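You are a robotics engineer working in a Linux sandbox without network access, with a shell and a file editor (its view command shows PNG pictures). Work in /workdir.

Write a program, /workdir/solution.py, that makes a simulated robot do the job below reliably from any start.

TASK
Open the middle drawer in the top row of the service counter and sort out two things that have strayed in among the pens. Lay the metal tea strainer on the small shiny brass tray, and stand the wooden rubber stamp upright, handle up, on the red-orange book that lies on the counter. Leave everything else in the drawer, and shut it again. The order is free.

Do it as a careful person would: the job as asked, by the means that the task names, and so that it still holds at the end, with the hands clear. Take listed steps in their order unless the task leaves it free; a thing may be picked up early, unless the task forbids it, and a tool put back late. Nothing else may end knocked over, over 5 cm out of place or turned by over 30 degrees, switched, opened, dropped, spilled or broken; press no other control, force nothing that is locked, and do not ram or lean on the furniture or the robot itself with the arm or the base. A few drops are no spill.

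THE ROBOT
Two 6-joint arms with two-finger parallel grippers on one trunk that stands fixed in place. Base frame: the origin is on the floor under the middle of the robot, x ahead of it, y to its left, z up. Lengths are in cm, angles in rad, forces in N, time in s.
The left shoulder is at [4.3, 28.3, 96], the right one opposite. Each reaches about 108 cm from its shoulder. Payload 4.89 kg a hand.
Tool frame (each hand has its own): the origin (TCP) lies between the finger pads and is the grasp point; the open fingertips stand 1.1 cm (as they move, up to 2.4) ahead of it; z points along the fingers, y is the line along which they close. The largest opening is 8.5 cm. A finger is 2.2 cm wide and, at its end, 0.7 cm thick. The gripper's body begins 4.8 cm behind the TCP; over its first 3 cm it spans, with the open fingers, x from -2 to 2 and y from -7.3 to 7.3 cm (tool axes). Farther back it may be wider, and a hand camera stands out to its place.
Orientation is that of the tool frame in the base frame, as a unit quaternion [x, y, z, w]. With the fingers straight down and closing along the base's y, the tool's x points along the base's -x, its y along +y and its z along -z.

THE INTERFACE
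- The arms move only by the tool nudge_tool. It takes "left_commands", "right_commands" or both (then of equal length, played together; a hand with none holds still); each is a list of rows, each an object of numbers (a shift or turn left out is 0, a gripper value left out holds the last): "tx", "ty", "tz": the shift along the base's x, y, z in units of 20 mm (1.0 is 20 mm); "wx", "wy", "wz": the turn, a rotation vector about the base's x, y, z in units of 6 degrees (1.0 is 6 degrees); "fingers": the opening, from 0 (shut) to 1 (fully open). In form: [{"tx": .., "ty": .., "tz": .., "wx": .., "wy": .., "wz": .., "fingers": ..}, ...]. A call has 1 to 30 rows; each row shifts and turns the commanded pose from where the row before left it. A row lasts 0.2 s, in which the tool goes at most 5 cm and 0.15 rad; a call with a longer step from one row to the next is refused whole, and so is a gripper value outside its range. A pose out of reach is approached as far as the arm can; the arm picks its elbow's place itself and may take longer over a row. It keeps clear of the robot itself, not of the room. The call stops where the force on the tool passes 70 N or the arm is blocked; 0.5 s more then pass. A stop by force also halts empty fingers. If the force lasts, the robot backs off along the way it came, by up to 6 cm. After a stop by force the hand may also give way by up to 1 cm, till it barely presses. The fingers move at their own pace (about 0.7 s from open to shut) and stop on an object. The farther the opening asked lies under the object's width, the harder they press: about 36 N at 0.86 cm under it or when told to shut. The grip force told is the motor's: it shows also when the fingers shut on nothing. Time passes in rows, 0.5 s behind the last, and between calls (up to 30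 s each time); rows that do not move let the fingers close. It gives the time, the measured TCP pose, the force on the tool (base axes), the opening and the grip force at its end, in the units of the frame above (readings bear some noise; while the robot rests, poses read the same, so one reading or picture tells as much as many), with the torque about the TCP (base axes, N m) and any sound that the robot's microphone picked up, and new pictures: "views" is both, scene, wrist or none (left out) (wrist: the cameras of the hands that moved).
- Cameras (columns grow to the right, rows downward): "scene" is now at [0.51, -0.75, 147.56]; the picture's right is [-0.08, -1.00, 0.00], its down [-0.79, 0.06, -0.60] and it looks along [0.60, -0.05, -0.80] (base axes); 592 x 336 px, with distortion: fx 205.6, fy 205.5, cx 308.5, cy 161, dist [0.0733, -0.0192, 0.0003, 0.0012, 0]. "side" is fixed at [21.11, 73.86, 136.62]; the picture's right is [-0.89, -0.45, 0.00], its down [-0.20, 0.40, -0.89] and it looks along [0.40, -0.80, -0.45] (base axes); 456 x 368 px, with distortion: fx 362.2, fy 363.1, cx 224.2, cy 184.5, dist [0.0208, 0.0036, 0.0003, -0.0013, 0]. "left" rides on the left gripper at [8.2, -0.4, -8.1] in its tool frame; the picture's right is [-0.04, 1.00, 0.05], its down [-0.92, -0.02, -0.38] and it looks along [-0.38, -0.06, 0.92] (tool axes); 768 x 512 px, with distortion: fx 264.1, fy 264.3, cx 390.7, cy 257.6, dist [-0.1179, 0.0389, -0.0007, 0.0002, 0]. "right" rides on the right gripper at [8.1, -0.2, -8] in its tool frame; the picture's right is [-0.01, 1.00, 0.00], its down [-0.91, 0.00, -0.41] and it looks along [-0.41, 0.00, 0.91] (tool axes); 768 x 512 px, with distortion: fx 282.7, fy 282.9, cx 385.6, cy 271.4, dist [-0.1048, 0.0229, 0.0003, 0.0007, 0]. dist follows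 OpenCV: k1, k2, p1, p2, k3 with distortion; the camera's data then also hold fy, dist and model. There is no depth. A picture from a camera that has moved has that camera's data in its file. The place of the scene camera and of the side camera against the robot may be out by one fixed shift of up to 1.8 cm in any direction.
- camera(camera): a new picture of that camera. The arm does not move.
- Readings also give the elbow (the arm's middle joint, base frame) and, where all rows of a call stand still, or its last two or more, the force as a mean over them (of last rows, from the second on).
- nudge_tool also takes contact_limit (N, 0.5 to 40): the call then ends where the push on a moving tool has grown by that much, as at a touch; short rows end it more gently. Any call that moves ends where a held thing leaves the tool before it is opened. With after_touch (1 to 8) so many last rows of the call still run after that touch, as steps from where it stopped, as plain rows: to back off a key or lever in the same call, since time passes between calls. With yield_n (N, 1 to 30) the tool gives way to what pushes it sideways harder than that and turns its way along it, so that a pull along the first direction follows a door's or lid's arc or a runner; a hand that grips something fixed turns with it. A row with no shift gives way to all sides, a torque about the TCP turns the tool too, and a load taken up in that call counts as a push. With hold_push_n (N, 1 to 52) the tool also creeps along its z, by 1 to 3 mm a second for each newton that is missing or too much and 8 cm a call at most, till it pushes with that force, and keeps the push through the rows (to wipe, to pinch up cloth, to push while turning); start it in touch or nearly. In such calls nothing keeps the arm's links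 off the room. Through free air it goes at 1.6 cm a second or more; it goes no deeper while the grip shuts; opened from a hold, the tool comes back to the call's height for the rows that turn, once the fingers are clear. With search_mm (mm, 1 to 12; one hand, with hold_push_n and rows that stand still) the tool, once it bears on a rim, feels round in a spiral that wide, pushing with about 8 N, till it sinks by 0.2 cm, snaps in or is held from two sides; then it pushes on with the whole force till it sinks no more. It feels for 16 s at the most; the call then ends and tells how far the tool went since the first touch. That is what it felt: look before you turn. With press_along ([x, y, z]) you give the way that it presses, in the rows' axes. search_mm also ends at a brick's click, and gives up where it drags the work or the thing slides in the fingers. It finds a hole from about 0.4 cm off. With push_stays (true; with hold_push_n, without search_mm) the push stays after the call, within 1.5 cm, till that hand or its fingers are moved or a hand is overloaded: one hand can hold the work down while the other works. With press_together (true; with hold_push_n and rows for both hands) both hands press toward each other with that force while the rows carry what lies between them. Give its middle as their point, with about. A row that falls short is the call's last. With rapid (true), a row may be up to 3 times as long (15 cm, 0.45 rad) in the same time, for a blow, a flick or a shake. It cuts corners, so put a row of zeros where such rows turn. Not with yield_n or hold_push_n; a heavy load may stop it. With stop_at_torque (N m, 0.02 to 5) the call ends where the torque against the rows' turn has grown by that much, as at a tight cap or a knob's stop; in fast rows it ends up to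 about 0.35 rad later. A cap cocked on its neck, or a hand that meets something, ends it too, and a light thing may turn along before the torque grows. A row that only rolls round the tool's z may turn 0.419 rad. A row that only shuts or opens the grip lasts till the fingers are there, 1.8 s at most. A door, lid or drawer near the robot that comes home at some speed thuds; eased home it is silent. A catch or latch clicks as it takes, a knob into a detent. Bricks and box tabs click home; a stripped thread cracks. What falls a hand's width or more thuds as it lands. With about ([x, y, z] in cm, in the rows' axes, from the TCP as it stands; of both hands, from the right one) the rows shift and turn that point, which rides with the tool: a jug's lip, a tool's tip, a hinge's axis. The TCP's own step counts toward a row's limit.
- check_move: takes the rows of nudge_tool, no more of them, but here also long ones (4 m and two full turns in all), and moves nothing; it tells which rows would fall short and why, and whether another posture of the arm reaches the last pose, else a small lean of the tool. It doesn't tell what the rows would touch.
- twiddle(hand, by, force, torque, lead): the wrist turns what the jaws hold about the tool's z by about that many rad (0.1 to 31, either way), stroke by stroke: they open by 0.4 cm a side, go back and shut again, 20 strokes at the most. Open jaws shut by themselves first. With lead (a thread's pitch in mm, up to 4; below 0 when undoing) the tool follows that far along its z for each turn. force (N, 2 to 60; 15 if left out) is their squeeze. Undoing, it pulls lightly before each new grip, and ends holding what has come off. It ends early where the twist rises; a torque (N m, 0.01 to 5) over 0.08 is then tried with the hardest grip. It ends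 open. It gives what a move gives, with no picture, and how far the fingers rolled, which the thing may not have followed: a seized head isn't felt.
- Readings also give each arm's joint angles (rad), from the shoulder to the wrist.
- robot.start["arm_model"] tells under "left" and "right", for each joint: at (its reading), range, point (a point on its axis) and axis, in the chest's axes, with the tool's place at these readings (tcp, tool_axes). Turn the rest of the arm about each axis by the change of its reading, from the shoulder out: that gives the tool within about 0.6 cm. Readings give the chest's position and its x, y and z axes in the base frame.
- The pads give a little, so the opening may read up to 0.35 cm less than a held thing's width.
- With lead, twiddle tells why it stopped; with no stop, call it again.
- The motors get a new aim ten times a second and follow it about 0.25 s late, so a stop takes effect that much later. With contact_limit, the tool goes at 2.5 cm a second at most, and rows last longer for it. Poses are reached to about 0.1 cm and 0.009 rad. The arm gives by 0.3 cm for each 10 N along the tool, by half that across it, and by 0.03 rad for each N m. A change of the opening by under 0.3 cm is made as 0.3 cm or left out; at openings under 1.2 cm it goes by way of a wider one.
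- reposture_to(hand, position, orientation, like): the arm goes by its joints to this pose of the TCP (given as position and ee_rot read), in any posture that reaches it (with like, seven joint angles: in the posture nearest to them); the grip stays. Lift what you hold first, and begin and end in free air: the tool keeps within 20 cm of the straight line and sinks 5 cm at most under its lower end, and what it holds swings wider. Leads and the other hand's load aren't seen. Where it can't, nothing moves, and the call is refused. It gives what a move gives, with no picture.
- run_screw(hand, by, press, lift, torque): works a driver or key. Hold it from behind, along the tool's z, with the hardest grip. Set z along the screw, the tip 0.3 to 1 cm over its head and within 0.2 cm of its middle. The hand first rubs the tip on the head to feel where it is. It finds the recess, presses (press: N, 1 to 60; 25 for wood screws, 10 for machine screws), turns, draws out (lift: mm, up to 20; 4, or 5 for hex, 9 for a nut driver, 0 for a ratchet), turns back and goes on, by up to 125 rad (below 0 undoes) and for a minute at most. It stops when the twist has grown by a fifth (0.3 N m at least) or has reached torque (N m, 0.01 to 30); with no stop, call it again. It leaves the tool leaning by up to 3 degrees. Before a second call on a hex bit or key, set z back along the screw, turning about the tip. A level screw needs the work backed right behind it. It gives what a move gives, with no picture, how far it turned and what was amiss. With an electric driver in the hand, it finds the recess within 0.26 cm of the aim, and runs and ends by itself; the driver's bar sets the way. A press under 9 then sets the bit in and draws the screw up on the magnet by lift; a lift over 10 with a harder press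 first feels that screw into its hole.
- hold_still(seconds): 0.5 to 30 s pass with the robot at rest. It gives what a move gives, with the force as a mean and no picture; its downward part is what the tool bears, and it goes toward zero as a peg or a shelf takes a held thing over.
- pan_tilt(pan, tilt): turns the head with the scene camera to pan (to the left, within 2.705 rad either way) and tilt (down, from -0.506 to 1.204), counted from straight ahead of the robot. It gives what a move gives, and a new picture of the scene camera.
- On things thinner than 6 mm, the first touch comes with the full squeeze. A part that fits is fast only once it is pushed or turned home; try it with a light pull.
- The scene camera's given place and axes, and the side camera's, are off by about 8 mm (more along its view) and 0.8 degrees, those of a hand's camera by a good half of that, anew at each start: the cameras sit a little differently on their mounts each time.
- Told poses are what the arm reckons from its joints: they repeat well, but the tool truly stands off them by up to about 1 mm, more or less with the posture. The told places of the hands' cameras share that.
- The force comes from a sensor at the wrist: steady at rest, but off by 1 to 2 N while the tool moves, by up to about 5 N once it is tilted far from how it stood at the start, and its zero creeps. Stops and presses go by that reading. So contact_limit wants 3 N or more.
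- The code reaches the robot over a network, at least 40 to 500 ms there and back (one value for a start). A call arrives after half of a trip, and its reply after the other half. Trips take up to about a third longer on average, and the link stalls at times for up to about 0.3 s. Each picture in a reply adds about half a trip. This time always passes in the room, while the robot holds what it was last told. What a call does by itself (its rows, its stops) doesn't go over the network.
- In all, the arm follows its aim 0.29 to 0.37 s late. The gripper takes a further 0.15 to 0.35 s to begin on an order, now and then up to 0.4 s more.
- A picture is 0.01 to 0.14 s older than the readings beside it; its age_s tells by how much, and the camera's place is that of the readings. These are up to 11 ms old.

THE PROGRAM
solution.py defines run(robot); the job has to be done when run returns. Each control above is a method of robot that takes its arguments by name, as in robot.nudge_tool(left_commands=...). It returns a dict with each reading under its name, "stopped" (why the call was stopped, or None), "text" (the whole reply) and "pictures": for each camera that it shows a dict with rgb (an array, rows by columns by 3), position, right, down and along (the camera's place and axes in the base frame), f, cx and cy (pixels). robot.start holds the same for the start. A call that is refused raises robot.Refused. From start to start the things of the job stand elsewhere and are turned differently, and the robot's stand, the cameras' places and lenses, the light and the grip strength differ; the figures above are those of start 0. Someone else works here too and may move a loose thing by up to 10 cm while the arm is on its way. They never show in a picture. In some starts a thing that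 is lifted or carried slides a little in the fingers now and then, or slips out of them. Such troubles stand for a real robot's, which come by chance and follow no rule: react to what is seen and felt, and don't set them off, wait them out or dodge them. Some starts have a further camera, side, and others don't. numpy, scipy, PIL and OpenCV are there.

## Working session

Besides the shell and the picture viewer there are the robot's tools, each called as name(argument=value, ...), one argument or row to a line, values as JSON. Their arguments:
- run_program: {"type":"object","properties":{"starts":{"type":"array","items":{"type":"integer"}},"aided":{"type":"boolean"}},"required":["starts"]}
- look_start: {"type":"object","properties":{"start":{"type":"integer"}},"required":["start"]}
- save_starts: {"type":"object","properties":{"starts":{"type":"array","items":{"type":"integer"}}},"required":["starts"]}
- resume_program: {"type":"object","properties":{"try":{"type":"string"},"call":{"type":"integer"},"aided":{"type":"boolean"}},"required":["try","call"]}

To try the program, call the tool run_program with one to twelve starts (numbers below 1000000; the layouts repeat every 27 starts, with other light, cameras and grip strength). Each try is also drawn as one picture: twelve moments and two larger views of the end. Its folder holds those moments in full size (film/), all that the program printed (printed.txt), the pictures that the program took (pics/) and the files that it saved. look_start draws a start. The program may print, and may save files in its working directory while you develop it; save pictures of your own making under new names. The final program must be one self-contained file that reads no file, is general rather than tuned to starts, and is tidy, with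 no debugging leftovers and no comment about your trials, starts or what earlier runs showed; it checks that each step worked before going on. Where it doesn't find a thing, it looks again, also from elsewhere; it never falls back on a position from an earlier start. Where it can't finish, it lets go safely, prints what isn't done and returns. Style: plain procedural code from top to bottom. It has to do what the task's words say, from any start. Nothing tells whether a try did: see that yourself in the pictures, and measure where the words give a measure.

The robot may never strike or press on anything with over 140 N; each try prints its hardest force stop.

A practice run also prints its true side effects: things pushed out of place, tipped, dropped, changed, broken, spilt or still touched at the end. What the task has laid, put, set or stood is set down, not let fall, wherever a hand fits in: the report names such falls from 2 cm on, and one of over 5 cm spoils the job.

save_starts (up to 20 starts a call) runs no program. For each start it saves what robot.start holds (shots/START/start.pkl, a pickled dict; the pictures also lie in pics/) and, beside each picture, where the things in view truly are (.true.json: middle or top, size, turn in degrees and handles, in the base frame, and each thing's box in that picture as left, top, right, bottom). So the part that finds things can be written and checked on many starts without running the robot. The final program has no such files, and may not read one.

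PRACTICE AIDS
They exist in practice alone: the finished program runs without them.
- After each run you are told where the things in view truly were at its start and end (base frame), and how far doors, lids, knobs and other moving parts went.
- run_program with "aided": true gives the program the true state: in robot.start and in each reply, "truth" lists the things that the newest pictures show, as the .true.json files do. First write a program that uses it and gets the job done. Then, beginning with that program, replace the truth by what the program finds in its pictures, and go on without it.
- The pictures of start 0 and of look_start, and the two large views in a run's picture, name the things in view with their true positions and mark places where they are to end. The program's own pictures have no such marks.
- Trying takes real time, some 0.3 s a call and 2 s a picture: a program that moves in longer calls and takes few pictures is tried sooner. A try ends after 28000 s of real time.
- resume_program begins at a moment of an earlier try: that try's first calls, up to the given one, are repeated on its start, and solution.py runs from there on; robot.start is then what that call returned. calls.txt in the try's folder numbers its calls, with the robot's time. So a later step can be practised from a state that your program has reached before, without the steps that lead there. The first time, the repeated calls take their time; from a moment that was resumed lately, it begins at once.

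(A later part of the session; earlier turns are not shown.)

```bash
cd /workdir && cat dev/parts/10_head.py dev/parts/20_pictures.py dev/parts/30_outlines.py dev/parts/40_counter.py
```

```text
"""Take the tea strainer and the rubber stamp out of the middle top drawer, put them away, shut it.

Lengths are in cm. A pose is a 4 x 4 matrix in the base frame. The counter's frame has its origin in
the middle of the top's front edge, x into the counter, y to the left, z up. Things are found by
fitting their outlines to the edges in several pictures; every move is checked against a box model
of the furniture before it is made.
"""
import itertools

import cv2
import numpy as np
from scipy import ndimage
from scipy.optimize import least_squares
from scipy.spatial.transform import Rotation

X, Y, UP = np.eye(3)
HANDS = ("left", "right")
SIDE = {"left": 1, "right": -1}

# The furniture, in the counter's frame with the drawer shut.
COUNTER_WIDTH = 161.6
USUAL_COUNTER_HEIGHT = 85.0
SLAB = 7.8
HANDLE = np.array([-3.6, 0.0, -15.7])
BAR = 1.16
TRAVEL = 39.4
DRAWER_FLOOR = -26.6
DRAWER_INSIDE = (3.7, 49.5, 22.9)
WALL_TOP = -14.7
WALL = 1.2

# The things. A stamp's frame lies in its foot; a strainer's in the middle of its wires, x toward the bowl.
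GOES_ON = {"stamp": "book", "strainer": "tray"}
SIZE = {"book": np.array([21.0, 13.9, 2.4]), "tray": np.array([22.0, 14.0, 1.4])}
TOP = {"book": 2.4, "tray": 0.4}
BLOCK = (6.2, 3.0, 1.95)
KNOB_HEIGHT, KNOB_RADIUS = 6.35, 1.38
RING_AT, RING_RADIUS = 4.6, 3.4
BALLS = {
    "stamp": np.array([(x, y, 1, 1.0) for x in (-2.3, 0, 2.3) for y in (-0.7, 0.7)] + [(0, 0, 3.6, 1), (0, 0, 6.35, 1.45)]),
    "strainer": np.array([(x, 0, 0, 0.8) for x in (-8.5, -6.4, -4.3, -2.2, 0, 8.5)] + [(RING_AT, 0, -0.3, 3.4)]),
}
BOXES = {
    "book": [((-10.5, -7, 0), (10.5, 7, 2.4))],
    "tray": [((-11, -7, 0), (11, 7, 0.4)), ((-11, 6.6, 0), (11, 7, 1.4)), ((-11, -7, 0), (11, -6.6, 1.4)),
             ((10.6, -7, 0), (11, 7, 1.4)), ((-11, -7, 0), (-10.6, 7, 1.4))],
    "stamp": [((-3.1, -1.5, 0), (3.1, 1.5, 2)), ((-1.3, -1.3, 2), (1.3, 1.3, 7.8))],
    "strainer": [((-9.2, -0.9, -0.2), (9.2, 0.9, 0.2)), ((1.4, -3.2, -3.1), (7.8, 3.2, 0.3))],
}

# Outline scores: to take a fit without trying other ways of lying, to take it at all, and to confirm a known place.
SURE = {"stamp": 0.34, "strainer": 0.52}
LIKELY = {"stamp": 0.28, "strainer": 0.33, "book": 0.45, "tray": 0.45}
STILL = {"stamp": 0.22, "strainer": 0.3, "book": 0.4, "tray": 0.4}

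APPROACH = 8.0
HOVER = 5.0


# ---------------------------------------------------------------- geometry

def unit(v):
    v = np.asarray(v)
    return v / np.maximum(np.linalg.norm(v, axis=-1, keepdims=True), 1e-9)


def shift(v):
    """Pose that only moves by v; v may be a stack of vectors."""
    v = np.asarray(v, float)
    pose = np.tile(np.eye(4), v.shape[:-1] + (1, 1))
    pose[..., :3, 3] = v
    return pose


def turn(v):
    """Pose that only turns by the rotation vector v, in degrees; v may be a stack of vectors."""
    v = np.asarray(v, float)
    pose = shift(np.zeros_like(v))
    pose[..., :3, :3] = Rotation.from_rotvec(np.radians(v)).as_matrix()
    return pose


def apply(pose, points):
    """The points, given in the pose's frame, in the frame outside it."""
    points = np.asarray(points, float)
    moved = np.atleast_2d(points) @ np.swapaxes(pose[..., :3, :3], -1, -2) + pose[..., None, :3, 3]
    return moved[..., 0, :] if points.ndim == 1 else moved


def inside(pose, points):
    """The points in the pose's own frame."""
    return apply(np.linalg.inv(pose), points)


def grid(*axes):
    return np.stack(np.meshgrid(*axes, indexing="ij"), -1)


def angle_between(a, b):
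    return np.degrees(Rotation.from_matrix(b[:3, :3] @ a[:3, :3].T).magnitude())


# ---------------------------------------------------------------- pictures

def prepare(name, raw, readings):
    """A picture without lens distortion, with its edge directions and a mask of what is not gripper."""
    rows, cols = raw["rgb"].shape[:2]
    lens = np.array([[raw["f"], 0, raw["cx"]], [0, raw.get("fy", raw["f"]), raw["cy"]], [0, 0, 1.0]])
    pad = np.array([cols // 12, rows // 14]) * (name in HANDS)
    centre = lens[:2, 2] + pad
    pinhole = np.array([[raw["f"], 0, centre[0]], [0, raw["f"], centre[1]], [0, 0, 1.0]])
    maps = cv2.initUndistortRectifyMap(lens, np.asarray(raw.get("dist", np.zeros(5)), float), None, pinhole,
                                       (int(cols + 2 * pad[0]), int(rows + 2 * pad[1])), cv2.CV_32FC1)
    told = shift(raw["position"])
    told[:3, :3] = Rotation.from_matrix(np.transpose([raw["right"], raw["down"], raw["along"]])).as_matrix()
    rgb = cv2.remap(np.ascontiguousarray(raw["rgb"]), *maps, cv2.INTER_CUBIC, borderMode=cv2.BORDER_REPLICATE)
    free = (maps[0] > 2) & (maps[0] < cols - 3) & (maps[1] > 2) & (maps[1] < rows - 3)
    picture = {"name": name, "rgb": rgb, "f": raw["f"], "centre": centre, "told": told, "pose": told,
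               "free": free.astype(np.uint8), "edges": edge_directions(rgb) * free[..., None]}
    if name in HANDS:
        picture.update(tool=tool_pose(readings, name), width=readings[name + "_width"])
    return picture


def log_colours(rgb, blur):
    return np.log(cv2.GaussianBlur(rgb.astype(np.float32), (0, 0), blur) + 12)


def edge_directions(rgb):
    """Per pixel, cosine and sine of twice the gradient's angle, scaled from 0 (grain) to 1 (clear edge)."""
    colours = log_colours(rgb, 0.8)
    gx, gy = cv2.Sobel(colours, -1, 1, 0), cv2.Sobel(colours, -1, 0, 1)
    tensor = np.dstack([(gx * gx - gy * gy).sum(2), (2 * gx * gy).sum(2), (gx * gx + gy * gy).sum(2)])
    tensor = cv2.GaussianBlur(tensor, (0, 0), 0.8)
    strength = np.sqrt(tensor[..., 2:]) + 1e-4
    return tensor[..., :2] / (strength * (strength + 2 * np.median(strength)))


def pixels(picture, points):
    """Columns and rows of base-frame points; points behind the camera land far outside."""
    seen = (np.asarray(points) - picture["pose"][:3, 3]) @ picture["pose"][:3, :3]
    at = seen[..., :2] / np.maximum(seen[..., 2:], 0.5) * picture["f"] + picture["centre"]
    return np.where(seen[..., 2:] > 0.5, at, -1e4).astype(np.float32)


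def sample(image, at):
    """The image's values at a two-dimensional array of pixel places."""
    return cv2.remap(image, np.ascontiguousarray(at, np.float32), None, cv2.INTER_LINEAR)


def blank_out(picture, balls):
    """Marks what the balls (x, y, z, radius) hide, so that no edge there counts."""
    for ball in balls:
        ray = ball[:3] - picture["pose"][:3, 3]
        if ray @ picture["pose"][:3, 2] > ball[3] + 0.6:
            across = unit(np.cross(ray, picture["pose"][:3, 0]))
            angles = np.linspace(0, 2 * np.pi, 12, endpoint=False)[:, None]
            rim = ball[:3] + 1.1 * ball[3] * (np.cos(angles) * across + np.sin(angles) * np.cross(unit(ray), across))
            cv2.fillConvexPoly(picture["free"], pixels(picture, rim).astype(np.int32), 0)
    picture["edges"] *= picture["free"][..., None]


def tool_pose(readings, hand):
    pose = shift(readings[hand + "_position"])
    pose[:3, :3] = Rotation.from_quat(readings[hand + "_ee_rot"]).as_matrix()
    return pose


# ---------------------------------------------------------------- the hand cameras' true mounts

def pad_edges(width):
    """Points on the finger pads' outlines as a hand's camera sees them, and points just beside them."""
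    y = width / 2 + 0.03
    lines = [((0.87, y + 0.15, 1.1), (0.87, y + 0.55, 1.1), (0.07, 0, 0.06)),
             ((0.6, y, 1.1), (-0.6, y, 1.1), (0, -0.1, 0)),
             ((-1.1, y, 0.2), (-1.1, y, -2.3), (0, -0.1, 0))]
    on = np.concatenate([np.linspace(a, b, 5) * [1, s, 1] for a, b, _ in lines for s in (1, -1)])
    out = np.concatenate([np.tile(o, (5, 1)) * [1, s, 1] for _, _, o in lines for s in (1, -1)])
    return on, out


def measure_pads(pictures):
    """Where the pads' outlines truly lie in pictures with open fingers: points, pixels, and normals."""
    opened = [p for p in pictures if p["width"] > 8.3]
    first = dict(opened[0], pose=opened[0]["told"])
    light = np.mean([cv2.GaussianBlur(p["rgb"].mean(2).astype(np.float32), (0, 0), 0.7) for p in opened], 0)
    on, out = pad_edges(np.mean([p["width"] for p in opened]))
    steps = np.arange(-1.2, 1.21, 0.08)
    tries = on + grid(steps, steps, steps).reshape(-1, 1, 3)
    beside, within = (sample(light, pixels(first, apply(first["tool"], tries + s * out))) for s in (1, -1))
    best = tries[np.argmax(np.log((beside + 12) / (within + 12)).mean(1))]
    at = pixels(first, apply(first["tool"], best))
    along = np.repeat(unit(at[4::5] - at[::5]), 5, 0)
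    normal = along[:, ::-1] * [1, -1]
    normal *= np.sign(((pixels(first, apply(first["tool"], best + out)) - at) * normal).sum(1, keepdims=True))
    offsets = np.arange(-3.5, 3.51, 0.25)
    rise = np.maximum(np.gradient(sample(light, at[:, None] + offsets[:, None] * normal[:, None]), axis=1), 1e-3) ** 3
    return first, apply(first["tool"], on), at + normal * (rise @ offsets / rise.sum(1))[:, None], normal


def matched_rays(pictures):
    """For pairs of pictures, the rays (in the cameras' axes) of the details that both show."""
    sift = cv2.SIFT_create(1500, contrastThreshold=0.01)
    for picture in pictures:
        if "rays" not in picture:
            grey = cv2.createCLAHE(2.0, (6, 4)).apply(cv2.cvtColor(picture["rgb"], cv2.COLOR_RGB2GRAY))
            spots, picture["details"] = sift.detectAndCompute(grey, cv2.erode(picture["free"], np.ones((9, 9))))
            at = (np.reshape([s.pt for s in spots], (-1, 2)) - 0.25 - picture["centre"]) / picture["f"]
            picture["rays"] = unit(np.c_[at, np.ones(len(at))])
    pairs = []
    for a, b in itertools.combinations([p for p in pictures if len(p["rays"]) > 10], 2):
        if np.linalg.norm(a["told"][:3, 3] - b["told"][:3, 3]) > 4:
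            nearest = cv2.BFMatcher().knnMatch(a["details"], b["details"], k=2)
            good = np.array([(m.queryIdx, m.trainIdx) for m, n in nearest if m.distance < 0.75 * n.distance])
            if len(good) > 5:
                pairs.append((a, b, a["rays"][good[:, 0]], b["rays"][good[:, 1]]))
    return pairs


def fit_mount(pictures):
    """The correction to a hand camera's told pose that makes its pictures agree with each other and the pads."""
    first, pad_points, pad_pixels, pad_normals = measure_pads(pictures)
    pairs = matched_rays(pictures)

    def misfit(x):
        mount = shift(x[:3]) @ turn(x[3:])
        off = pixels(dict(first, pose=first["told"] @ mount), pad_points) - pad_pixels
        parts = [0.7 * x, 0.7 * (off * pad_normals).sum(1)]
        for a, b, rays_a, rays_b in pairs:
            pose_a, pose_b = a["told"] @ mount, b["told"] @ mount
            rays_a, rays_b = rays_a @ pose_a[:3, :3].T, rays_b @ pose_b[:3, :3].T
            plane_a, plane_b = (np.cross(pose_a[:3, 3] - pose_b[:3, 3], r) for r in (rays_a, rays_b))
            parts.append(a["f"] * (plane_a * rays_b).sum(1) / np.sqrt((plane_a ** 2 + plane_b ** 2).sum(1)))
        return np.concatenate(parts)

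    x = np.zeros(6)
    keep = np.abs(misfit(x)) < 8
    keep[:6 + len(pad_points)] = True
    for loss, scale in (("soft_l1", 1.0), ("cauchy", 0.7)):
        x = least_squares(lambda v: misfit(v - 1)[keep], x + 1, loss=loss, f_scale=scale, diff_step=0.01).x - 1
    return shift(x[:3]) @ turn(x[3:])


# ---------------------------------------------------------------- outlines and their fit to pictures
# An outline is an array of rows: a point, the edge's direction there, the normal of the face that has to
# look at the camera (zero if the edge always shows), and for round parts the radius to the silhouette.

def stroke(a, b, count, facing=(0, 0, 0), radius=0.0):
    a, b = np.asarray(a, float), np.asarray(b, float)
    points = a + (np.arange(count)[:, None] + 0.5) / count * (b - a)
    return np.c_[points, np.tile(np.r_[unit(b - a), facing, radius], (count, 1))]


def rod(a, b, count, radius):
    return np.vstack([stroke(a, b, count, radius=radius), stroke(b, a, count, radius=radius)])


def circle(centre, radius, count, facing=(0, 0, 0), bulge=0.0):
    spins = turn(np.arange(count)[:, None] * 360 / count * UP)
    return np.c_[centre + radius * spins[:, :3, 0], spins[:, :3, 1], np.tile(np.r_[facing, bulge], (count, 1))]


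def rectangle(centre, u, v, gap, facing=(0, 0, 0)):
    corners = [centre + u + v, centre - u + v, centre - u - v, centre + u - v]
    return np.vstack([stroke(a, b, max(1, round(np.linalg.norm(b - a) / gap)), facing)
                      for a, b in zip(corners, corners[1:] + corners[:1])])


def posed(pose, outline):
    return np.c_[apply(pose, outline[:, :3]), outline[:, 3:6] @ pose[:3, :3].T, outline[:, 6:9] @ pose[:3, :3].T,
                 outline[:, 9]]


def counter_outline():
    end = COUNTER_WIDTH / 2
    return np.vstack([stroke((0, -end, -0.1), (0, end, -0.1), 100), stroke((0, -end, -SLAB), (0, end, -SLAB), 30, -X),
                      stroke((0, end, 0), (22, end, 0), 25), stroke((0, -end, 0), (22, -end, 0), 25)])


def handle_outline():
    return np.vstack([rod((0, -6.3, 0), (0, 6.3, 0), 14, BAR / 2)]
                     + [rod((1.2, y, 0), (3.4, y, 0), 5, BAR / 2) for y in (-8, 8)])


def lid_outline(size):
    return rectangle(size[2] * UP, size[0] / 2 * X, size[1] / 2 * Y, 1.2)


def stamp_outline(rest):
    half = np.diag(BLOCK) / 2
    faces = [rectangle(half[2] + s * half[i], half[i - 1], half[i - 2], 1.3, s * np.eye(3)[i])
             for i in range(3) for s in (1, -1) if s * rest[2, i] > -0.7]
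    neck = [rod((0, 0, 2.6), (0, 0, 4.4), 3, 0.58)]
    knob = circle(apply(rest, KNOB_HEIGHT * UP), 0, 24, bulge=KNOB_RADIUS)
    return np.vstack([posed(rest, np.vstack(faces + neck)), knob])


def strainer_outline(rest):
    wires = [stroke((x0, s * y0, 0), (x1, s * y1, 0), count) for s in (1, -1) for x0, y0, x1, y1, count in
             ((-8.6, 0.75, -0.8, 0.57, 11), (-0.8, 0.57, 1.1, 0.92, 2), (8.2, 0.75, 8.9, 0.7, 1))]
    ends = [stroke((x, -0.4, 0), (x, 0.4, 0), 2) for x in (-9.15, 9.15)]
    rings = [circle(RING_AT * X, RING_RADIUS, 28), circle(RING_AT * X, RING_RADIUS - 0.4, 14, UP)]
    return posed(rest, np.vstack(wires + ends + rings))


def project_outline(picture, outline, poses):
    """Pixels, doubled normal angle (cosine, sine) and visibility of the outline's points, for each pose."""
    to_camera = (np.linalg.inv(picture["pose"]) @ poses).astype(np.float32)
    rows = np.ascontiguousarray(np.swapaxes(to_camera[:, :3, :3], 0, 1))
    outline = outline.astype(np.float32)
    x, y, z = rows @ outline[:, :3].T + to_camera[:, :3, 3].T[..., None]
    tx, ty, tz = rows @ outline[:, 3:6].T
    fx, fy, fz = rows @ outline[:, 6:9].T
    shows = (fx * x + fy * y + fz * z <= 0) & (z > 2)
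    nx, ny, nz = y * tz - z * ty, z * tx - x * tz, x * ty - y * tx
    flat = nx * nx + ny * ny + 1e-9
    out = outline[:, 9] / np.sqrt(flat + nz * nz)
    zoom = np.float32(picture["f"]) / np.maximum(z + out * nz, 1)
    at = np.dstack([(x + out * nx) * zoom, (y + out * ny) * zoom]) + picture["centre"].astype(np.float32)
    return at, (nx * nx - ny * ny) / flat, 2 * nx * ny / flat, shows


def agreement(pictures, outline, poses, blur=0.0):
    """How well the pictures' edges run along the outline at each pose: about 0 for chance, 1 at best.

    With blur (cm) the edges are smeared, so that poses that far off still score.
    """
    total, seen, wanted = np.zeros((3, len(poses)))
    for picture in pictures:
        edges = picture["edges"]
        smear = blur * picture["f"] / np.linalg.norm(poses[:, :3, 3].mean(0) - picture["pose"][:3, 3])
        if smear > 0.6:
            edges = cv2.GaussianBlur(edges, (0, 0), smear)
        for first in range(0, len(poses), 500):
            part = slice(first, first + 500)
            at, cosine, sine, shows = project_outline(picture, outline, poses[part])
            found = sample(edges, at)
            total[part] += ((found[..., 0] * cosine + found[..., 1] * sine) * shows).sum(1)
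            seen[part] += (sample(picture["free"], at) * shows).sum(1)
            wanted[part] += shows.sum(1)
    return total / np.maximum(seen, 0.6 * wanted + 1)


def polish(pictures, outline, pose, reach):
    """The best pose near the given one and its score; reach is x, y, z (cm) and three turns (degrees), own axes."""
    free = np.flatnonzero(reach)
    pattern = grid(*[np.linspace(-1, 1, 5 if len(free) < 4 else 3)] * len(free)).reshape(-1, len(free))
    steps = np.zeros((len(pattern), 6))
    steps[:, free] = pattern[np.argsort(np.abs(pattern).sum(1))] * np.asarray(reach)[free]
    for scale in (1, 0.5, 0.25, 0.1) if len(free) < 4 else (0.7, 0.5, 0.35, 0.25, 0.17, 0.11, 0.07, 0.04):
        poses = pose @ shift(scale * steps[:, :3]) @ turn(scale * steps[:, 3:])
        scores = agreement(pictures, outline, poses, 0.3 * scale * max(reach[:3]) * (scale > 0.2))
        pose = poses[np.argmax(scores)]
    return pose, scores.max()


def search(pictures, outline, poses, gap):
    """The best fit among poses that lie on a grid with this gap, and its score."""
    scores = agreement(pictures, outline, poses, 0.35 * gap)
    fits = []
    for _ in range(4):
        best = poses[np.argmax(scores)]
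        fits.append(polish(pictures, outline, best, (gap, gap, 0, 0, 0, 6)))
        alike = (np.linalg.norm(poses[:, :3, 3] - best[:3, 3], axis=1) < 1.5) & (poses[:, :3, 0] @ best[:3, 0] > 0.95)
        scores[alike] = -1
    return max(fits, key=lambda fit: fit[1])


def spun(frame, spots, yaws):
    """Poses at each of the spots in the frame, with each of the turns about its z."""
    return (frame @ shift(spots).reshape(-1, 1, 4, 4) @ turn(np.outer(yaws, UP))).reshape(-1, 4, 4)


# ---------------------------------------------------------------- finding the counter and the things

def brightness_steps(pictures, frame, xs, ys, axis):
    """Seen from above on the frame's plane: by how much it gets lighter along the axis, from -1 to 1."""
    points = apply(frame, grid(xs, ys, [0])[:, :, 0])
    total, seen = 0, 0
    for picture in pictures:
        at = pixels(picture, points)
        light = np.log(sample(picture["rgb"], at).mean(2, dtype=np.float32) + 12)
        free = cv2.erode(sample(picture["free"], at), np.ones((5, 5)))
        total = total + np.clip((np.roll(light, -2, axis) - np.roll(light, 2, axis)) / 0.7, -1, 1) * free
        seen = seen + free
    return total / np.maximum(seen, 1.5)


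def counter_from_above(pictures):
    """The counter's rough pose: its top is a light area with a long straight edge toward the robot."""
    span = np.arange(-170.0, 171.0)
    points = grid(span, span, [USUAL_COUNTER_HEIGHT])[:, :, 0]
    near = np.linalg.norm(points[..., :2], axis=2) < 150
    total, seen = 0, 0
    for picture in pictures:
        at = pixels(picture, points)
        light = sample(picture["rgb"], at).mean(2, dtype=np.float32)
        free = sample(picture["free"], at) * near
        total = total + np.clip(light / np.percentile(light[free > 0], 92), 0.3, 1) * free
        seen = seen + free
    light, known = np.float32(total / np.maximum(seen, 1)), np.float32(seen > 0)
    best = (-np.inf, 0, 0)
    for yaw in np.arange(-75.0, 75.1):
        at = apply(turn(yaw * UP), grid(np.arange(25.0, 125.0), span[40:-40], [0])[:, :, 0])[..., 1::-1] - span[0]
        values, valid = sample(light, at), sample(known, at) > 0.99
        rise = ((values[3:] - values[:-3]) * valid[3:] * valid[:-3]).sum(1)
        best = max(best, (rise.max(), yaw, 26.5 + np.argmax(rise)))
    frame = turn(best[1] * UP) @ shift([best[2], 0, USUAL_COUNTER_HEIGHT])
    rise = brightness_steps(pictures, frame, np.arange(2.0, 20.0), span, 1).mean(0)
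    width = round(COUNTER_WIDTH)
    both_ends = ndimage.gaussian_filter1d(rise[:-width] - rise[width:], 1.5)
    return frame @ shift((span[np.argmax(both_ends)] + width / 2) * Y)


def tints(pictures, points):
    """For a grid of points on the counter: how much red outweighs green and blue there, beyond the counter's own hue."""
    total, seen = np.zeros(points.shape), np.zeros(points.shape[:2])
    for picture in pictures:
        at = pixels(picture, points)
        free = sample(picture["free"], at) > 0
        if free.sum() > 800:
            colours = sample(log_colours(picture["rgb"], 1.0), at)
            total[free] += colours[free] - np.median(colours[free], axis=0)
            seen[free] += 1
    colours = cv2.blur(total, (9, 9)) / np.maximum(cv2.blur(seen, (9, 9)), 0.3)[..., None]
    return colours[..., 0] - colours[..., 1], colours[..., 0] - colours[..., 2]


def find_base(job, name, pictures):
    """Finds the book or the tray on the counter by its colour and its outline; tells whether it did."""
    spots = grid(np.arange(1.0, 50), np.arange(-75.0, 76), [0])[:, :, 0]
    points = apply(job["counter"], spots + UP)
    red, warm = tints(pictures, points)
    if name == "book":
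        likely = red > max(0.33, 0.8 * red.max())
    else:
        likely = (warm > 0.4) & (red < 0.45) & (np.linalg.norm(points - job["things"]["book"][:3, 3], axis=2) > 12)
    if not likely.any():
        return False
    outline = lid_outline(SIZE[name])
    pose, score = search(pictures, outline, spun(job["counter"], spots[likely], np.arange(0, 180, 6)), 1.0)
    note("found " + name, pose, score)
    if score > LIKELY[name]:
        job["things"][name] = pose
    return score > LIKELY[name]


def rests(name):
    """The ways in which a thing lies on a level surface, the likeliest first."""
    if name == "stamp":
        return [np.eye(4), shift([0, 3, 1.55]) @ turn(91.5 * X), shift([-2, 0, 3.6]) @ turn(112 * Y)]
    return [shift(2.45 * UP) @ turn(-13.7 * Y), shift(0.25 * UP) @ turn(180 * X), shift(3.1 * UP)]
```

```bash
cd /workdir && cat dev/parts/50_body.py dev/parts/55_room.py dev/parts/60_survey.py
```

```text
# ---------------------------------------------------------------- the robot's shape and reach

def pad_advance(width):
    """How far the fingertips stand ahead of the TCP at this opening."""
    return np.sqrt(5.75 ** 2 - (width / 2 - 0.56) ** 2) - 3.3


def hand_balls(width):
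    """The gripper with its camera and the wrist as balls (x, y, z, radius) in the tool's frame."""
    y, tip = width / 2, pad_advance(width)
    knuckle = (6.1 - 0.8 * (1 - width / 8.5) ** 2, -6.35 - 2.35 * width / 8.5)
    finger = [(x, y + 0.38, tip - back, 0.42) for x in (-0.7, 0.7) for back in (0.42, 1.3)]
    finger += [(x, y + 0.7, tip - back, 0.75) for x in (-0.45, 0.45) for back in (2.1, 3.2)]
    finger += [(x, y + 0.9, tip - 4.6, 1.1) for x in (-0.9, 0.9)]
    finger += [(0, *spot, 1.1) for spot in np.linspace((y + 2.35, tip - 5.1), knuckle, 5)]
    finger += [(0, y + 1.6, tip - 4.1, 0.9), (0, y / 2 + 1.2, tip - 7.0, 2.0), (0, 3.6, -8.3, 1.9)]
    body = [(0, 0, -7.8, 2.6), (7.9, 0, -9.5, 2.2), (5.2, 0, -10.9, 1.0)]
    body += [(-4.3, side, z, 1.5) for side in (-0.8, 0.8) for z in (-9.2, -10.8)]
    body += [(0, 0, z, 4.0) for z in np.arange(-11.5, -28, -2.0)]
    return np.vstack([finger, np.multiply(finger, [1, -1, 1, 1]), body])


def arm_balls(hand, poses):
    """For tool poses: balls round wrist, forearm and upper arm, the joints' slack (cm or so), the wrist's roll."""
    upper, fore, inward = 42.5, 39.2, -SIDE[hand]
    base = np.array([6.0, 42.0 * SIDE[hand], 96.0])
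    ahead = poses[:, :3, 2]
    wrist = poses[:, :3, 3] - 24.2 * ahead
    away = np.maximum(np.linalg.norm((wrist - base)[:, :2], axis=1), 13.5)
    swing = np.arctan2(*(wrist - base).T[1::-1]) - np.arcsin(13.4 * inward / away)
    out = np.c_[np.cos(swing), np.sin(swing), 0 * swing]
    across = np.cross(UP, out)
    link = unit(np.cross(ahead, across))
    knee = wrist - 10 * link
    far, high = ((knee - base) * out).sum(1), (knee - base)[:, 2]
    stretch = np.hypot(far, high)
    rise = np.arctan2(high, far) + np.arccos(np.clip((upper**2 + stretch**2 - fore**2) / (2 * upper * stretch), -1, 1))
    elbow = base + upper * (np.cos(rise)[:, None] * out + np.sin(rise)[:, None] * UP)
    end = knee - 12.7 * inward * across
    pitch = np.arctan2(link[:, 2], (link * out).sum(1)) - np.arctan2((end - elbow)[:, 2], ((end - elbow) * out).sum(1))
    roll = np.arctan2((poses[:, :3, 1] * link).sum(1), (poses[:, :3, 1] * np.cross(link, ahead)).sum(1))
    slack = np.min([upper + fore - 0.6 - stretch, stretch - 17, away - 22, 30 * (3.0 - np.abs(roll)),
                    30 * (0.88 - np.abs((ahead * across).sum(1))), 30 * (4.6 - pitch), 30 * (pitch + 1.0)], 0)
    limbs = [(wrist - 4 * link, knee - 2.5 * link, 4, 4.2), (knee, end - 2.5 * inward * across, 5, 4.4),
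             (end, elbow, 8, 4.8), (elbow, elbow + 13.8 * inward * across, 2, 7.0),
             (elbow + 13.8 * inward * across, base + 13.8 * inward * across, 8, 6.5)]
    balls = [np.c_[a + s * (b - a), np.full(len(poses), radius)]
             for a, b, count, radius in limbs for s in np.linspace(0, 1, count)]
    return np.stack(balls, 1), slack, roll


def moved_balls(pose, balls):
    centres = apply(pose, balls[:, :3])
    return np.concatenate([centres, np.broadcast_to(balls[:, 3:], centres.shape[:-1] + (1,))], -1)


def whole_arm(readings, hand):
    """Balls round a hand and its arm as they stand."""
    pose = tool_pose(readings, hand)
    return np.vstack([moved_balls(pose, hand_balls(readings[hand + "_width"])), arm_balls(hand, pose[None])[0][0]])


# ---------------------------------------------------------------- the room as boxes, and ways through it

def fixed_boxes():
    """The counter with room for drawers that stand ajar and for the things along its back: low and high corners."""
    return [((0, -81, -SLAB), (90, 81, 0)), ((2, -81, -12.4), (90, 81, -SLAB)), ((18, -220, -90), (90, 220, 0)),
            ((-10, 25.8, -90), (90, 81, -10.3)), ((-10, -81, -90), (90, -25.8, -10.3)),
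            ((-14, 42, -90), (90, 62, -15)), ((-14, -62, -90), (90, -42, -15)),
            ((-13, -81, -90), (90, 81, -29)), ((34, -85, 0), (90, -28, 3)), ((41, -85, 0), (90, -28, 9)), ((43, 45, 0), (90, 85, 14)),
            ((52, -220, 0), (90, 220, 32)), ((65, -220, 0), (90, 220, 150))]


def drawer_boxes():
    front, back, half = DRAWER_INSIDE
    return [((0.1, -26, -30), (2.3, 26, -10.3)), ((2.3, -half, -29), (front, half, WALL_TOP)),
            ((-4.2, -8.6, -16.3), (0.1, 8.6, -15.1)), ((back, -half, -29), (back + WALL, half, WALL_TOP)),
            ((2.3, half, -29), (back, half + WALL, WALL_TOP)), ((2.3, -half - WALL, -29), (back, -half, WALL_TOP)),
            ((2.3, -half, -29), (back, half, DRAWER_FLOOR))]


def drawer_frame(job):
    return job["counter"] @ shift(-job["slid"] * X)


def room(job, hand, without=()):
    """What the hand has to keep clear of: groups of boxes with their frames, and the other arm's balls."""
    groups = {"trunk": (np.eye(4), [((-16, -58, 74), (16.5, 58, 81)), ((-7, -7, 0), (7, 7, 156)),
                                    ((-3, 33, 80), (15, 51, 104)), ((-3, -51, 80), (15, -33, 104))])}
    if job["counter"] is not None:
        groups.update(counter=(job["counter"], fixed_boxes()), drawer=(drawer_frame(job), drawer_boxes()))
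        groups.update({name: (pose, BOXES[name]) for name, pose in job["things"].items()})
    other = whole_arm(job["now"], HANDS[hand == "left"])
    return {name: group for name, group in groups.items() if name not in without}, other[other[:, 3] > 1.8]


def alone(space):
    """The same room without the other arm, for plans in which that arm is parked first."""
    return space[0], np.array([[-500.0, 0, 0, 1]])


def box_gaps(balls, frame, boxes):
    """For each row of balls, the smallest gap to any of the boxes."""
    low, high = np.array(boxes, np.float32).transpose(1, 0, 2)
    centres = inside(frame, balls[..., :3]).astype(np.float32)
    beyond = np.maximum(np.abs(centres[..., None, :] - (low + high) / 2) - (high - low) / 2, 0)
    return (np.sqrt(np.einsum("...i,...i", beyond, beyond).min(-1)) - balls[..., 3]).min(-1)


def clearance(space, hand, poses, shape):
    """For each tool pose, the smallest gap of the arm and the tool's balls (shape); below 0 if out of reach."""
    groups, other = space
    arm, slack, _ = arm_balls(hand, poses)
    gaps = np.minimum(slack, 0) - 1
    good = slack > 0
    if good.any():
        balls = np.concatenate([moved_balls(poses[good], shape), arm[good, :-8]], 1)
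        gaps[good] = np.min([box_gaps(balls, *group) for group in groups.values()], 0)
        big = np.concatenate([balls[:, balls[0, :, 3] > 1.8], arm[good, -8:]], 1)
        apart = np.linalg.norm(big[:, :, None, :3] - other[:, :3], axis=3) - big[:, :, None, 3] - other[:, 3]
        gaps[good] = np.minimum(gaps[good], apart.min((1, 2)) - 3)
    return gaps


def ramp(steps):
    """Shares of a way that is so many steps long, with shorter steps at both ends."""
    rising = np.minimum(np.arange(1, np.ceil(steps) + 3), 3)
    sums = np.cumsum(np.minimum(rising, rising[::-1]))
    return sums / sums[-1]


def leg(start, goal, long_way=False, step=2.0):
    """Poses on the straight line to the goal, turning about the vertical on the way."""
    quaternion = Rotation.from_matrix(goal[:3, :3] @ start[:3, :3].T).as_quat()
    yaw = (np.degrees(2 * np.arctan2(quaternion[2], quaternion[3])) + 180) % 360 - 180
    yaw -= np.copysign(360, yaw) * long_way
    lean = np.degrees(Rotation.from_matrix((turn(-yaw * UP) @ goal)[:3, :3] @ start[:3, :3].T).as_rotvec())
    way = goal[:3, 3] - start[:3, 3]
    shares = ramp(max(np.linalg.norm(way) / step, np.linalg.norm(lean + yaw * UP) / min(8, 4 * step)))[:, None]
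    poses = turn(shares * yaw * UP) @ turn(shares * lean) @ start
    poses[:, :3, 3] = start[:3, 3] + shares * way
    return poses


def ways_up(job, pose):
    """Ways from a pose to a height at which the hand can pass over the counter, as lists of poses."""
    counter = job["counter"]
    firsts = [pose, pose @ shift(-5 * UP), pose @ shift(-11 * UP), shift(6 * UP) @ pose,
              shift(-9 * counter[:3, 0]) @ pose, shift(4 * UP - 14 * counter[:3, 0]) @ pose]
    return [[pose, first, shift(max(0, counter[2, 3] + height - first[2, 3]) * UP + ahead * X) @ first]
            for first in firsts for height, ahead in ((12, 0), (21, 0), (21, 12))]


def plan_route(job, hand, start, goal, shape, space):
    """The stops (pose, long way round) of a short and roomy route, or None. A load stays over drawer or counter."""
    rated = {}

    def rate(a, b, long_way=False):
        key = (a.tobytes(), b.tobytes(), long_way)
        if key not in rated:
            poses = leg(a, b, long_way)
            gaps = clearance(space, hand, poses, shape)
            x, y, _ = inside(job["counter"], poses[:, :3, 3]).T
            over_floor = (x < 4) & ((np.abs(y) > 18) | (x < 8 - job["slid"])) & (len(shape) > len(hand_balls(0)))
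            cost = (1 + 4 * np.maximum(3 - gaps, 0) ** 2 + 1000 * (gaps < least) + 10 * over_floor).sum()
            rated[key] = (cost, gaps.min(), long_way)
            if gaps.min() < -1 and not long_way and angle_between(a, b) > 20:
                rated[key] = min(rated[key], rate(a, b, True))
        return rated[key]

    def legs(way):
        return [(*rate(a, b), b) for a, b in zip(way, way[1:]) if not np.allclose(a, b)]

    def cost(way):
        return sum(part[0] for part in legs(way))

    least = min(0.3, clearance(space, hand, start[None], shape)[0] - 0.25)
    way = [start, goal]
    if rate(start, goal)[1] < 2.5 or len(shape) > len(hand_balls(0)):
        out, back = min(ways_up(job, start), key=cost), min((w[::-1] for w in ways_up(job, goal)), key=cost)
        height = max(out[-1][2, 3], back[0][2, 3])
        hubs = [(52, 16 * SIDE[hand], height + 6), (64, 25 * SIDE[hand], height + 6)]
        hubs += [(*apply(job["counter"], (6, y, 0))[:2], height) for y in (-12, 12)]
        turns = [[]] + [[shift(hub - pose[:3, 3]) @ pose for pose in (out[-1], back[0])] for hub in hubs]
        way = min(way, *(out + middle + back for middle in turns), key=cost)
        for _ in way[2:]:
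            way = min([way[:i] + way[i + 1:] for i in range(1, len(way) - 1)] + [way], key=cost)
    if any(gap < least for _, gap, _, _ in legs(way)):
        return None
    return [(pose, long_way) for _, _, long_way, pose in legs(way)]


# ---------------------------------------------------------------- moving and looking

def where(job, hand):
    return tool_pose(job["now"], hand)


def rows_through(start, poses):
    poses = np.concatenate([start[None], poses])
    turns = Rotation.from_matrix(poses[1:, :3, :3] @ np.swapaxes(poses[:-1, :3, :3], 1, 2)).as_rotvec()
    values = np.c_[np.diff(poses[:, :3, 3], axis=0) / 2, np.degrees(turns) / 6]
    return [dict(zip(("tx", "ty", "tz", "wx", "wy", "wz"), row)) for row in values.tolist()]


def nudge(job, hand, rows, **options):
    job["now"] = job["robot"].nudge_tool(**{hand + "_commands": rows}, **options)
    return not job["now"]["stopped"]


def follow(job, hand, poses, aim=None, **options):
    """Moves through the poses, one to a row; tells whether the tool got to the last.

    Rows count from the commanded pose. Where a contact holds the tool off that pose, it is given as aim.
    """
    rows = rows_through(where(job, hand) if aim is None else aim, poses)
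    for first in range(0, len(rows), 30):
        if not nudge(job, hand, rows[first:first + 30], **options):
            return False
    end = where(job, hand)
    return np.linalg.norm(end[:3, 3] - poses[-1][:3, 3]) < 0.7 and angle_between(end, poses[-1]) < 4


def glide(job, hand, goal, step, **options):
    return follow(job, hand, leg(where(job, hand), goal, False, step), **options)


def set_opening(job, hand, width):
    """Drives the fingers to the opening and gives the one they come to."""
    nudge(job, hand, [{"fingers": float(np.clip(width / 8.5, 0, 1))}, {}, {}])
    return job["now"][hand + "_width"]


def arm_can_follow(job, hand, stops):
    """Whether the robot itself finds the route within reach and clear of its own body."""
    start = where(job, hand)
    poses = np.concatenate([leg(a, *stop, 8.0) for a, stop in zip([start] + [s[0] for s in stops], stops)])
    poses = poses[np.unique(np.linspace(0, len(poses) - 1, 30).round().astype(int))]
    try:
        reply = job["robot"].check_move(**{hand + "_commands": rows_through(start, poses)})
    except job["robot"].Refused:
        return False
    return hand + " hand would fall short" not in reply


def tool_balls(job, hand, load):
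    shape = hand_balls(job["now"][hand + "_width"])
    return shape if load is None else np.vstack([shape, load])


def travel(job, hand, goal, load=None):
    """Goes to the goal by a clear route, with the balls of a load; doesn't move if there is none."""
    stops = plan_route(job, hand, where(job, hand), goal, tool_balls(job, hand, load), room(job, hand))
    if stops is None or (stops and not arm_can_follow(job, hand, stops)):
        note("no route", hand, stops is None, goal)
        return False
    return all(follow(job, hand, leg(where(job, hand), *stop, 4.0 if load is None else 2.5)) for stop in stops)


def pointing(yaw, lean, roll=0.0):
    """The tool's turn with the fingers leaning from straight down toward yaw, the camera behind them at roll 0."""
    yaw, lean, roll = (np.asarray(angle, float)[..., None] for angle in (yaw, lean, roll))
    return turn(yaw * UP) @ turn((180 - lean) * Y) @ turn(roll * UP)


def park(job, hand):
    goal = shift([40, 52 * SIDE[hand], 124]) @ pointing(0, 10)
    return np.linalg.norm(where(job, hand)[:3, 3] - goal[:3, 3]) < 2 or travel(job, hand, goal)


def take_over(job, hand):
    """Makes this the hand that works, and parks the other out of its way."""
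    job["hand"] = hand
    return park(job, HANDS[hand == "left"])


def take_picture(job, name, load=None):
    picture = prepare(name, job["robot"].camera(camera=name)["pictures"][name], job["now"])
    picture["pose"] = picture["told"] @ job["mounts"].get(name, np.eye(4))
    for hand in HANDS:
        blank_out(picture, whole_arm(job["now"], hand))
    if load is not None:
        blank_out(picture, moved_balls(where(job, name), load))
    return picture


def viewpoint(frame, target, distance, yaw, lean):
    """The tool pose whose camera has the target (in the frame) in the open part of its picture."""
    return frame @ shift(target) @ pointing(yaw, lean) @ shift([0.14 * distance - 8, 0, 8 - distance])


def look(job, hands, viewpoints, load=None):
    """A list with one picture from the first of the viewpoints that one of the hands can get to, or an empty one."""
    for hand, goal in itertools.product(hands, viewpoints):
        if clearance(alone(room(job, hand)), hand, goal[None], tool_balls(job, hand, load))[0] > 2:
            if take_over(job, hand) and travel(job, hand, goal, load):
                return [take_picture(job, hand, load)]
    return []


def busy_first(job):
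    return sorted(HANDS, key=lambda hand: hand != job["hand"])


# ---------------------------------------------------------------- first look round

def calibrate(job, hand, pictures):
    """Fits the hand camera's mount to all its pictures so far, and corrects their poses."""
    job["album"][hand] += pictures
    job["mounts"][hand] = fit_mount(job["album"][hand])
    for picture in job["album"][hand]:
        picture["pose"] = picture["told"] @ job["mounts"][hand]


def survey(job):
    """Finds the counter roughly from above, turning head and hands to the sides if need be."""
    pictures = []
    for yaw in (0, 35, -35):
        for hand in HANDS:
            set_opening(job, hand, 8.5)
            glide(job, hand, shift([40, 40 * SIDE[hand], 130]) @ pointing(yaw, 18), 4.5)
        job["now"] = job["robot"].pan_tilt(pan=float(np.radians(yaw)), tilt=0.8)
        pictures += [take_picture(job, name) for name in ("scene",) + HANDS]
        for hand, picture in zip(HANDS, pictures[-2:]):
            calibrate(job, hand, [picture])
        counter = polish(pictures, counter_outline(), counter_from_above(pictures), (2, 3, 0, 0, 0, 2))[0]
        front, ends = (agreement(pictures, part, counter[None], 0.8)[0] for part in np.split(counter_outline(), [130]))
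        note("survey", counter, front, ends)
        if front > 0.3 and ends > 0.2:
            job["counter"] = counter
            return True
    return False


def measure_counter(job):
    """Looks at the counter's front edge from several sides with each hand, and fits the counter exactly."""
    for hand in HANDS:
        pictures = []
        for x, distance, yaw, lean in ((10, 36, -45, 14), (10, 36, 45, 14), (14, 38, 0, 0), (2, 40, 0, 36)):
            pictures += look(job, [hand], [viewpoint(job["counter"], (x, y * SIDE[hand], 0), distance, yaw, lean)
                                           for y in (20, 35, 50, 65)])
        calibrate(job, hand, pictures)
    pictures = job["album"]["left"] + job["album"]["right"]
    for reach in ((2, 3, 3, 0, 0, 1.5), (0.5, 0.7, 0.7, 0, 0, 0.4)):
        job["counter"], score = polish(pictures, counter_outline(), job["counter"], reach)
    note("counter", job["counter"], score)
    keep("counter", job, pictures)
    return score > 0.35
```

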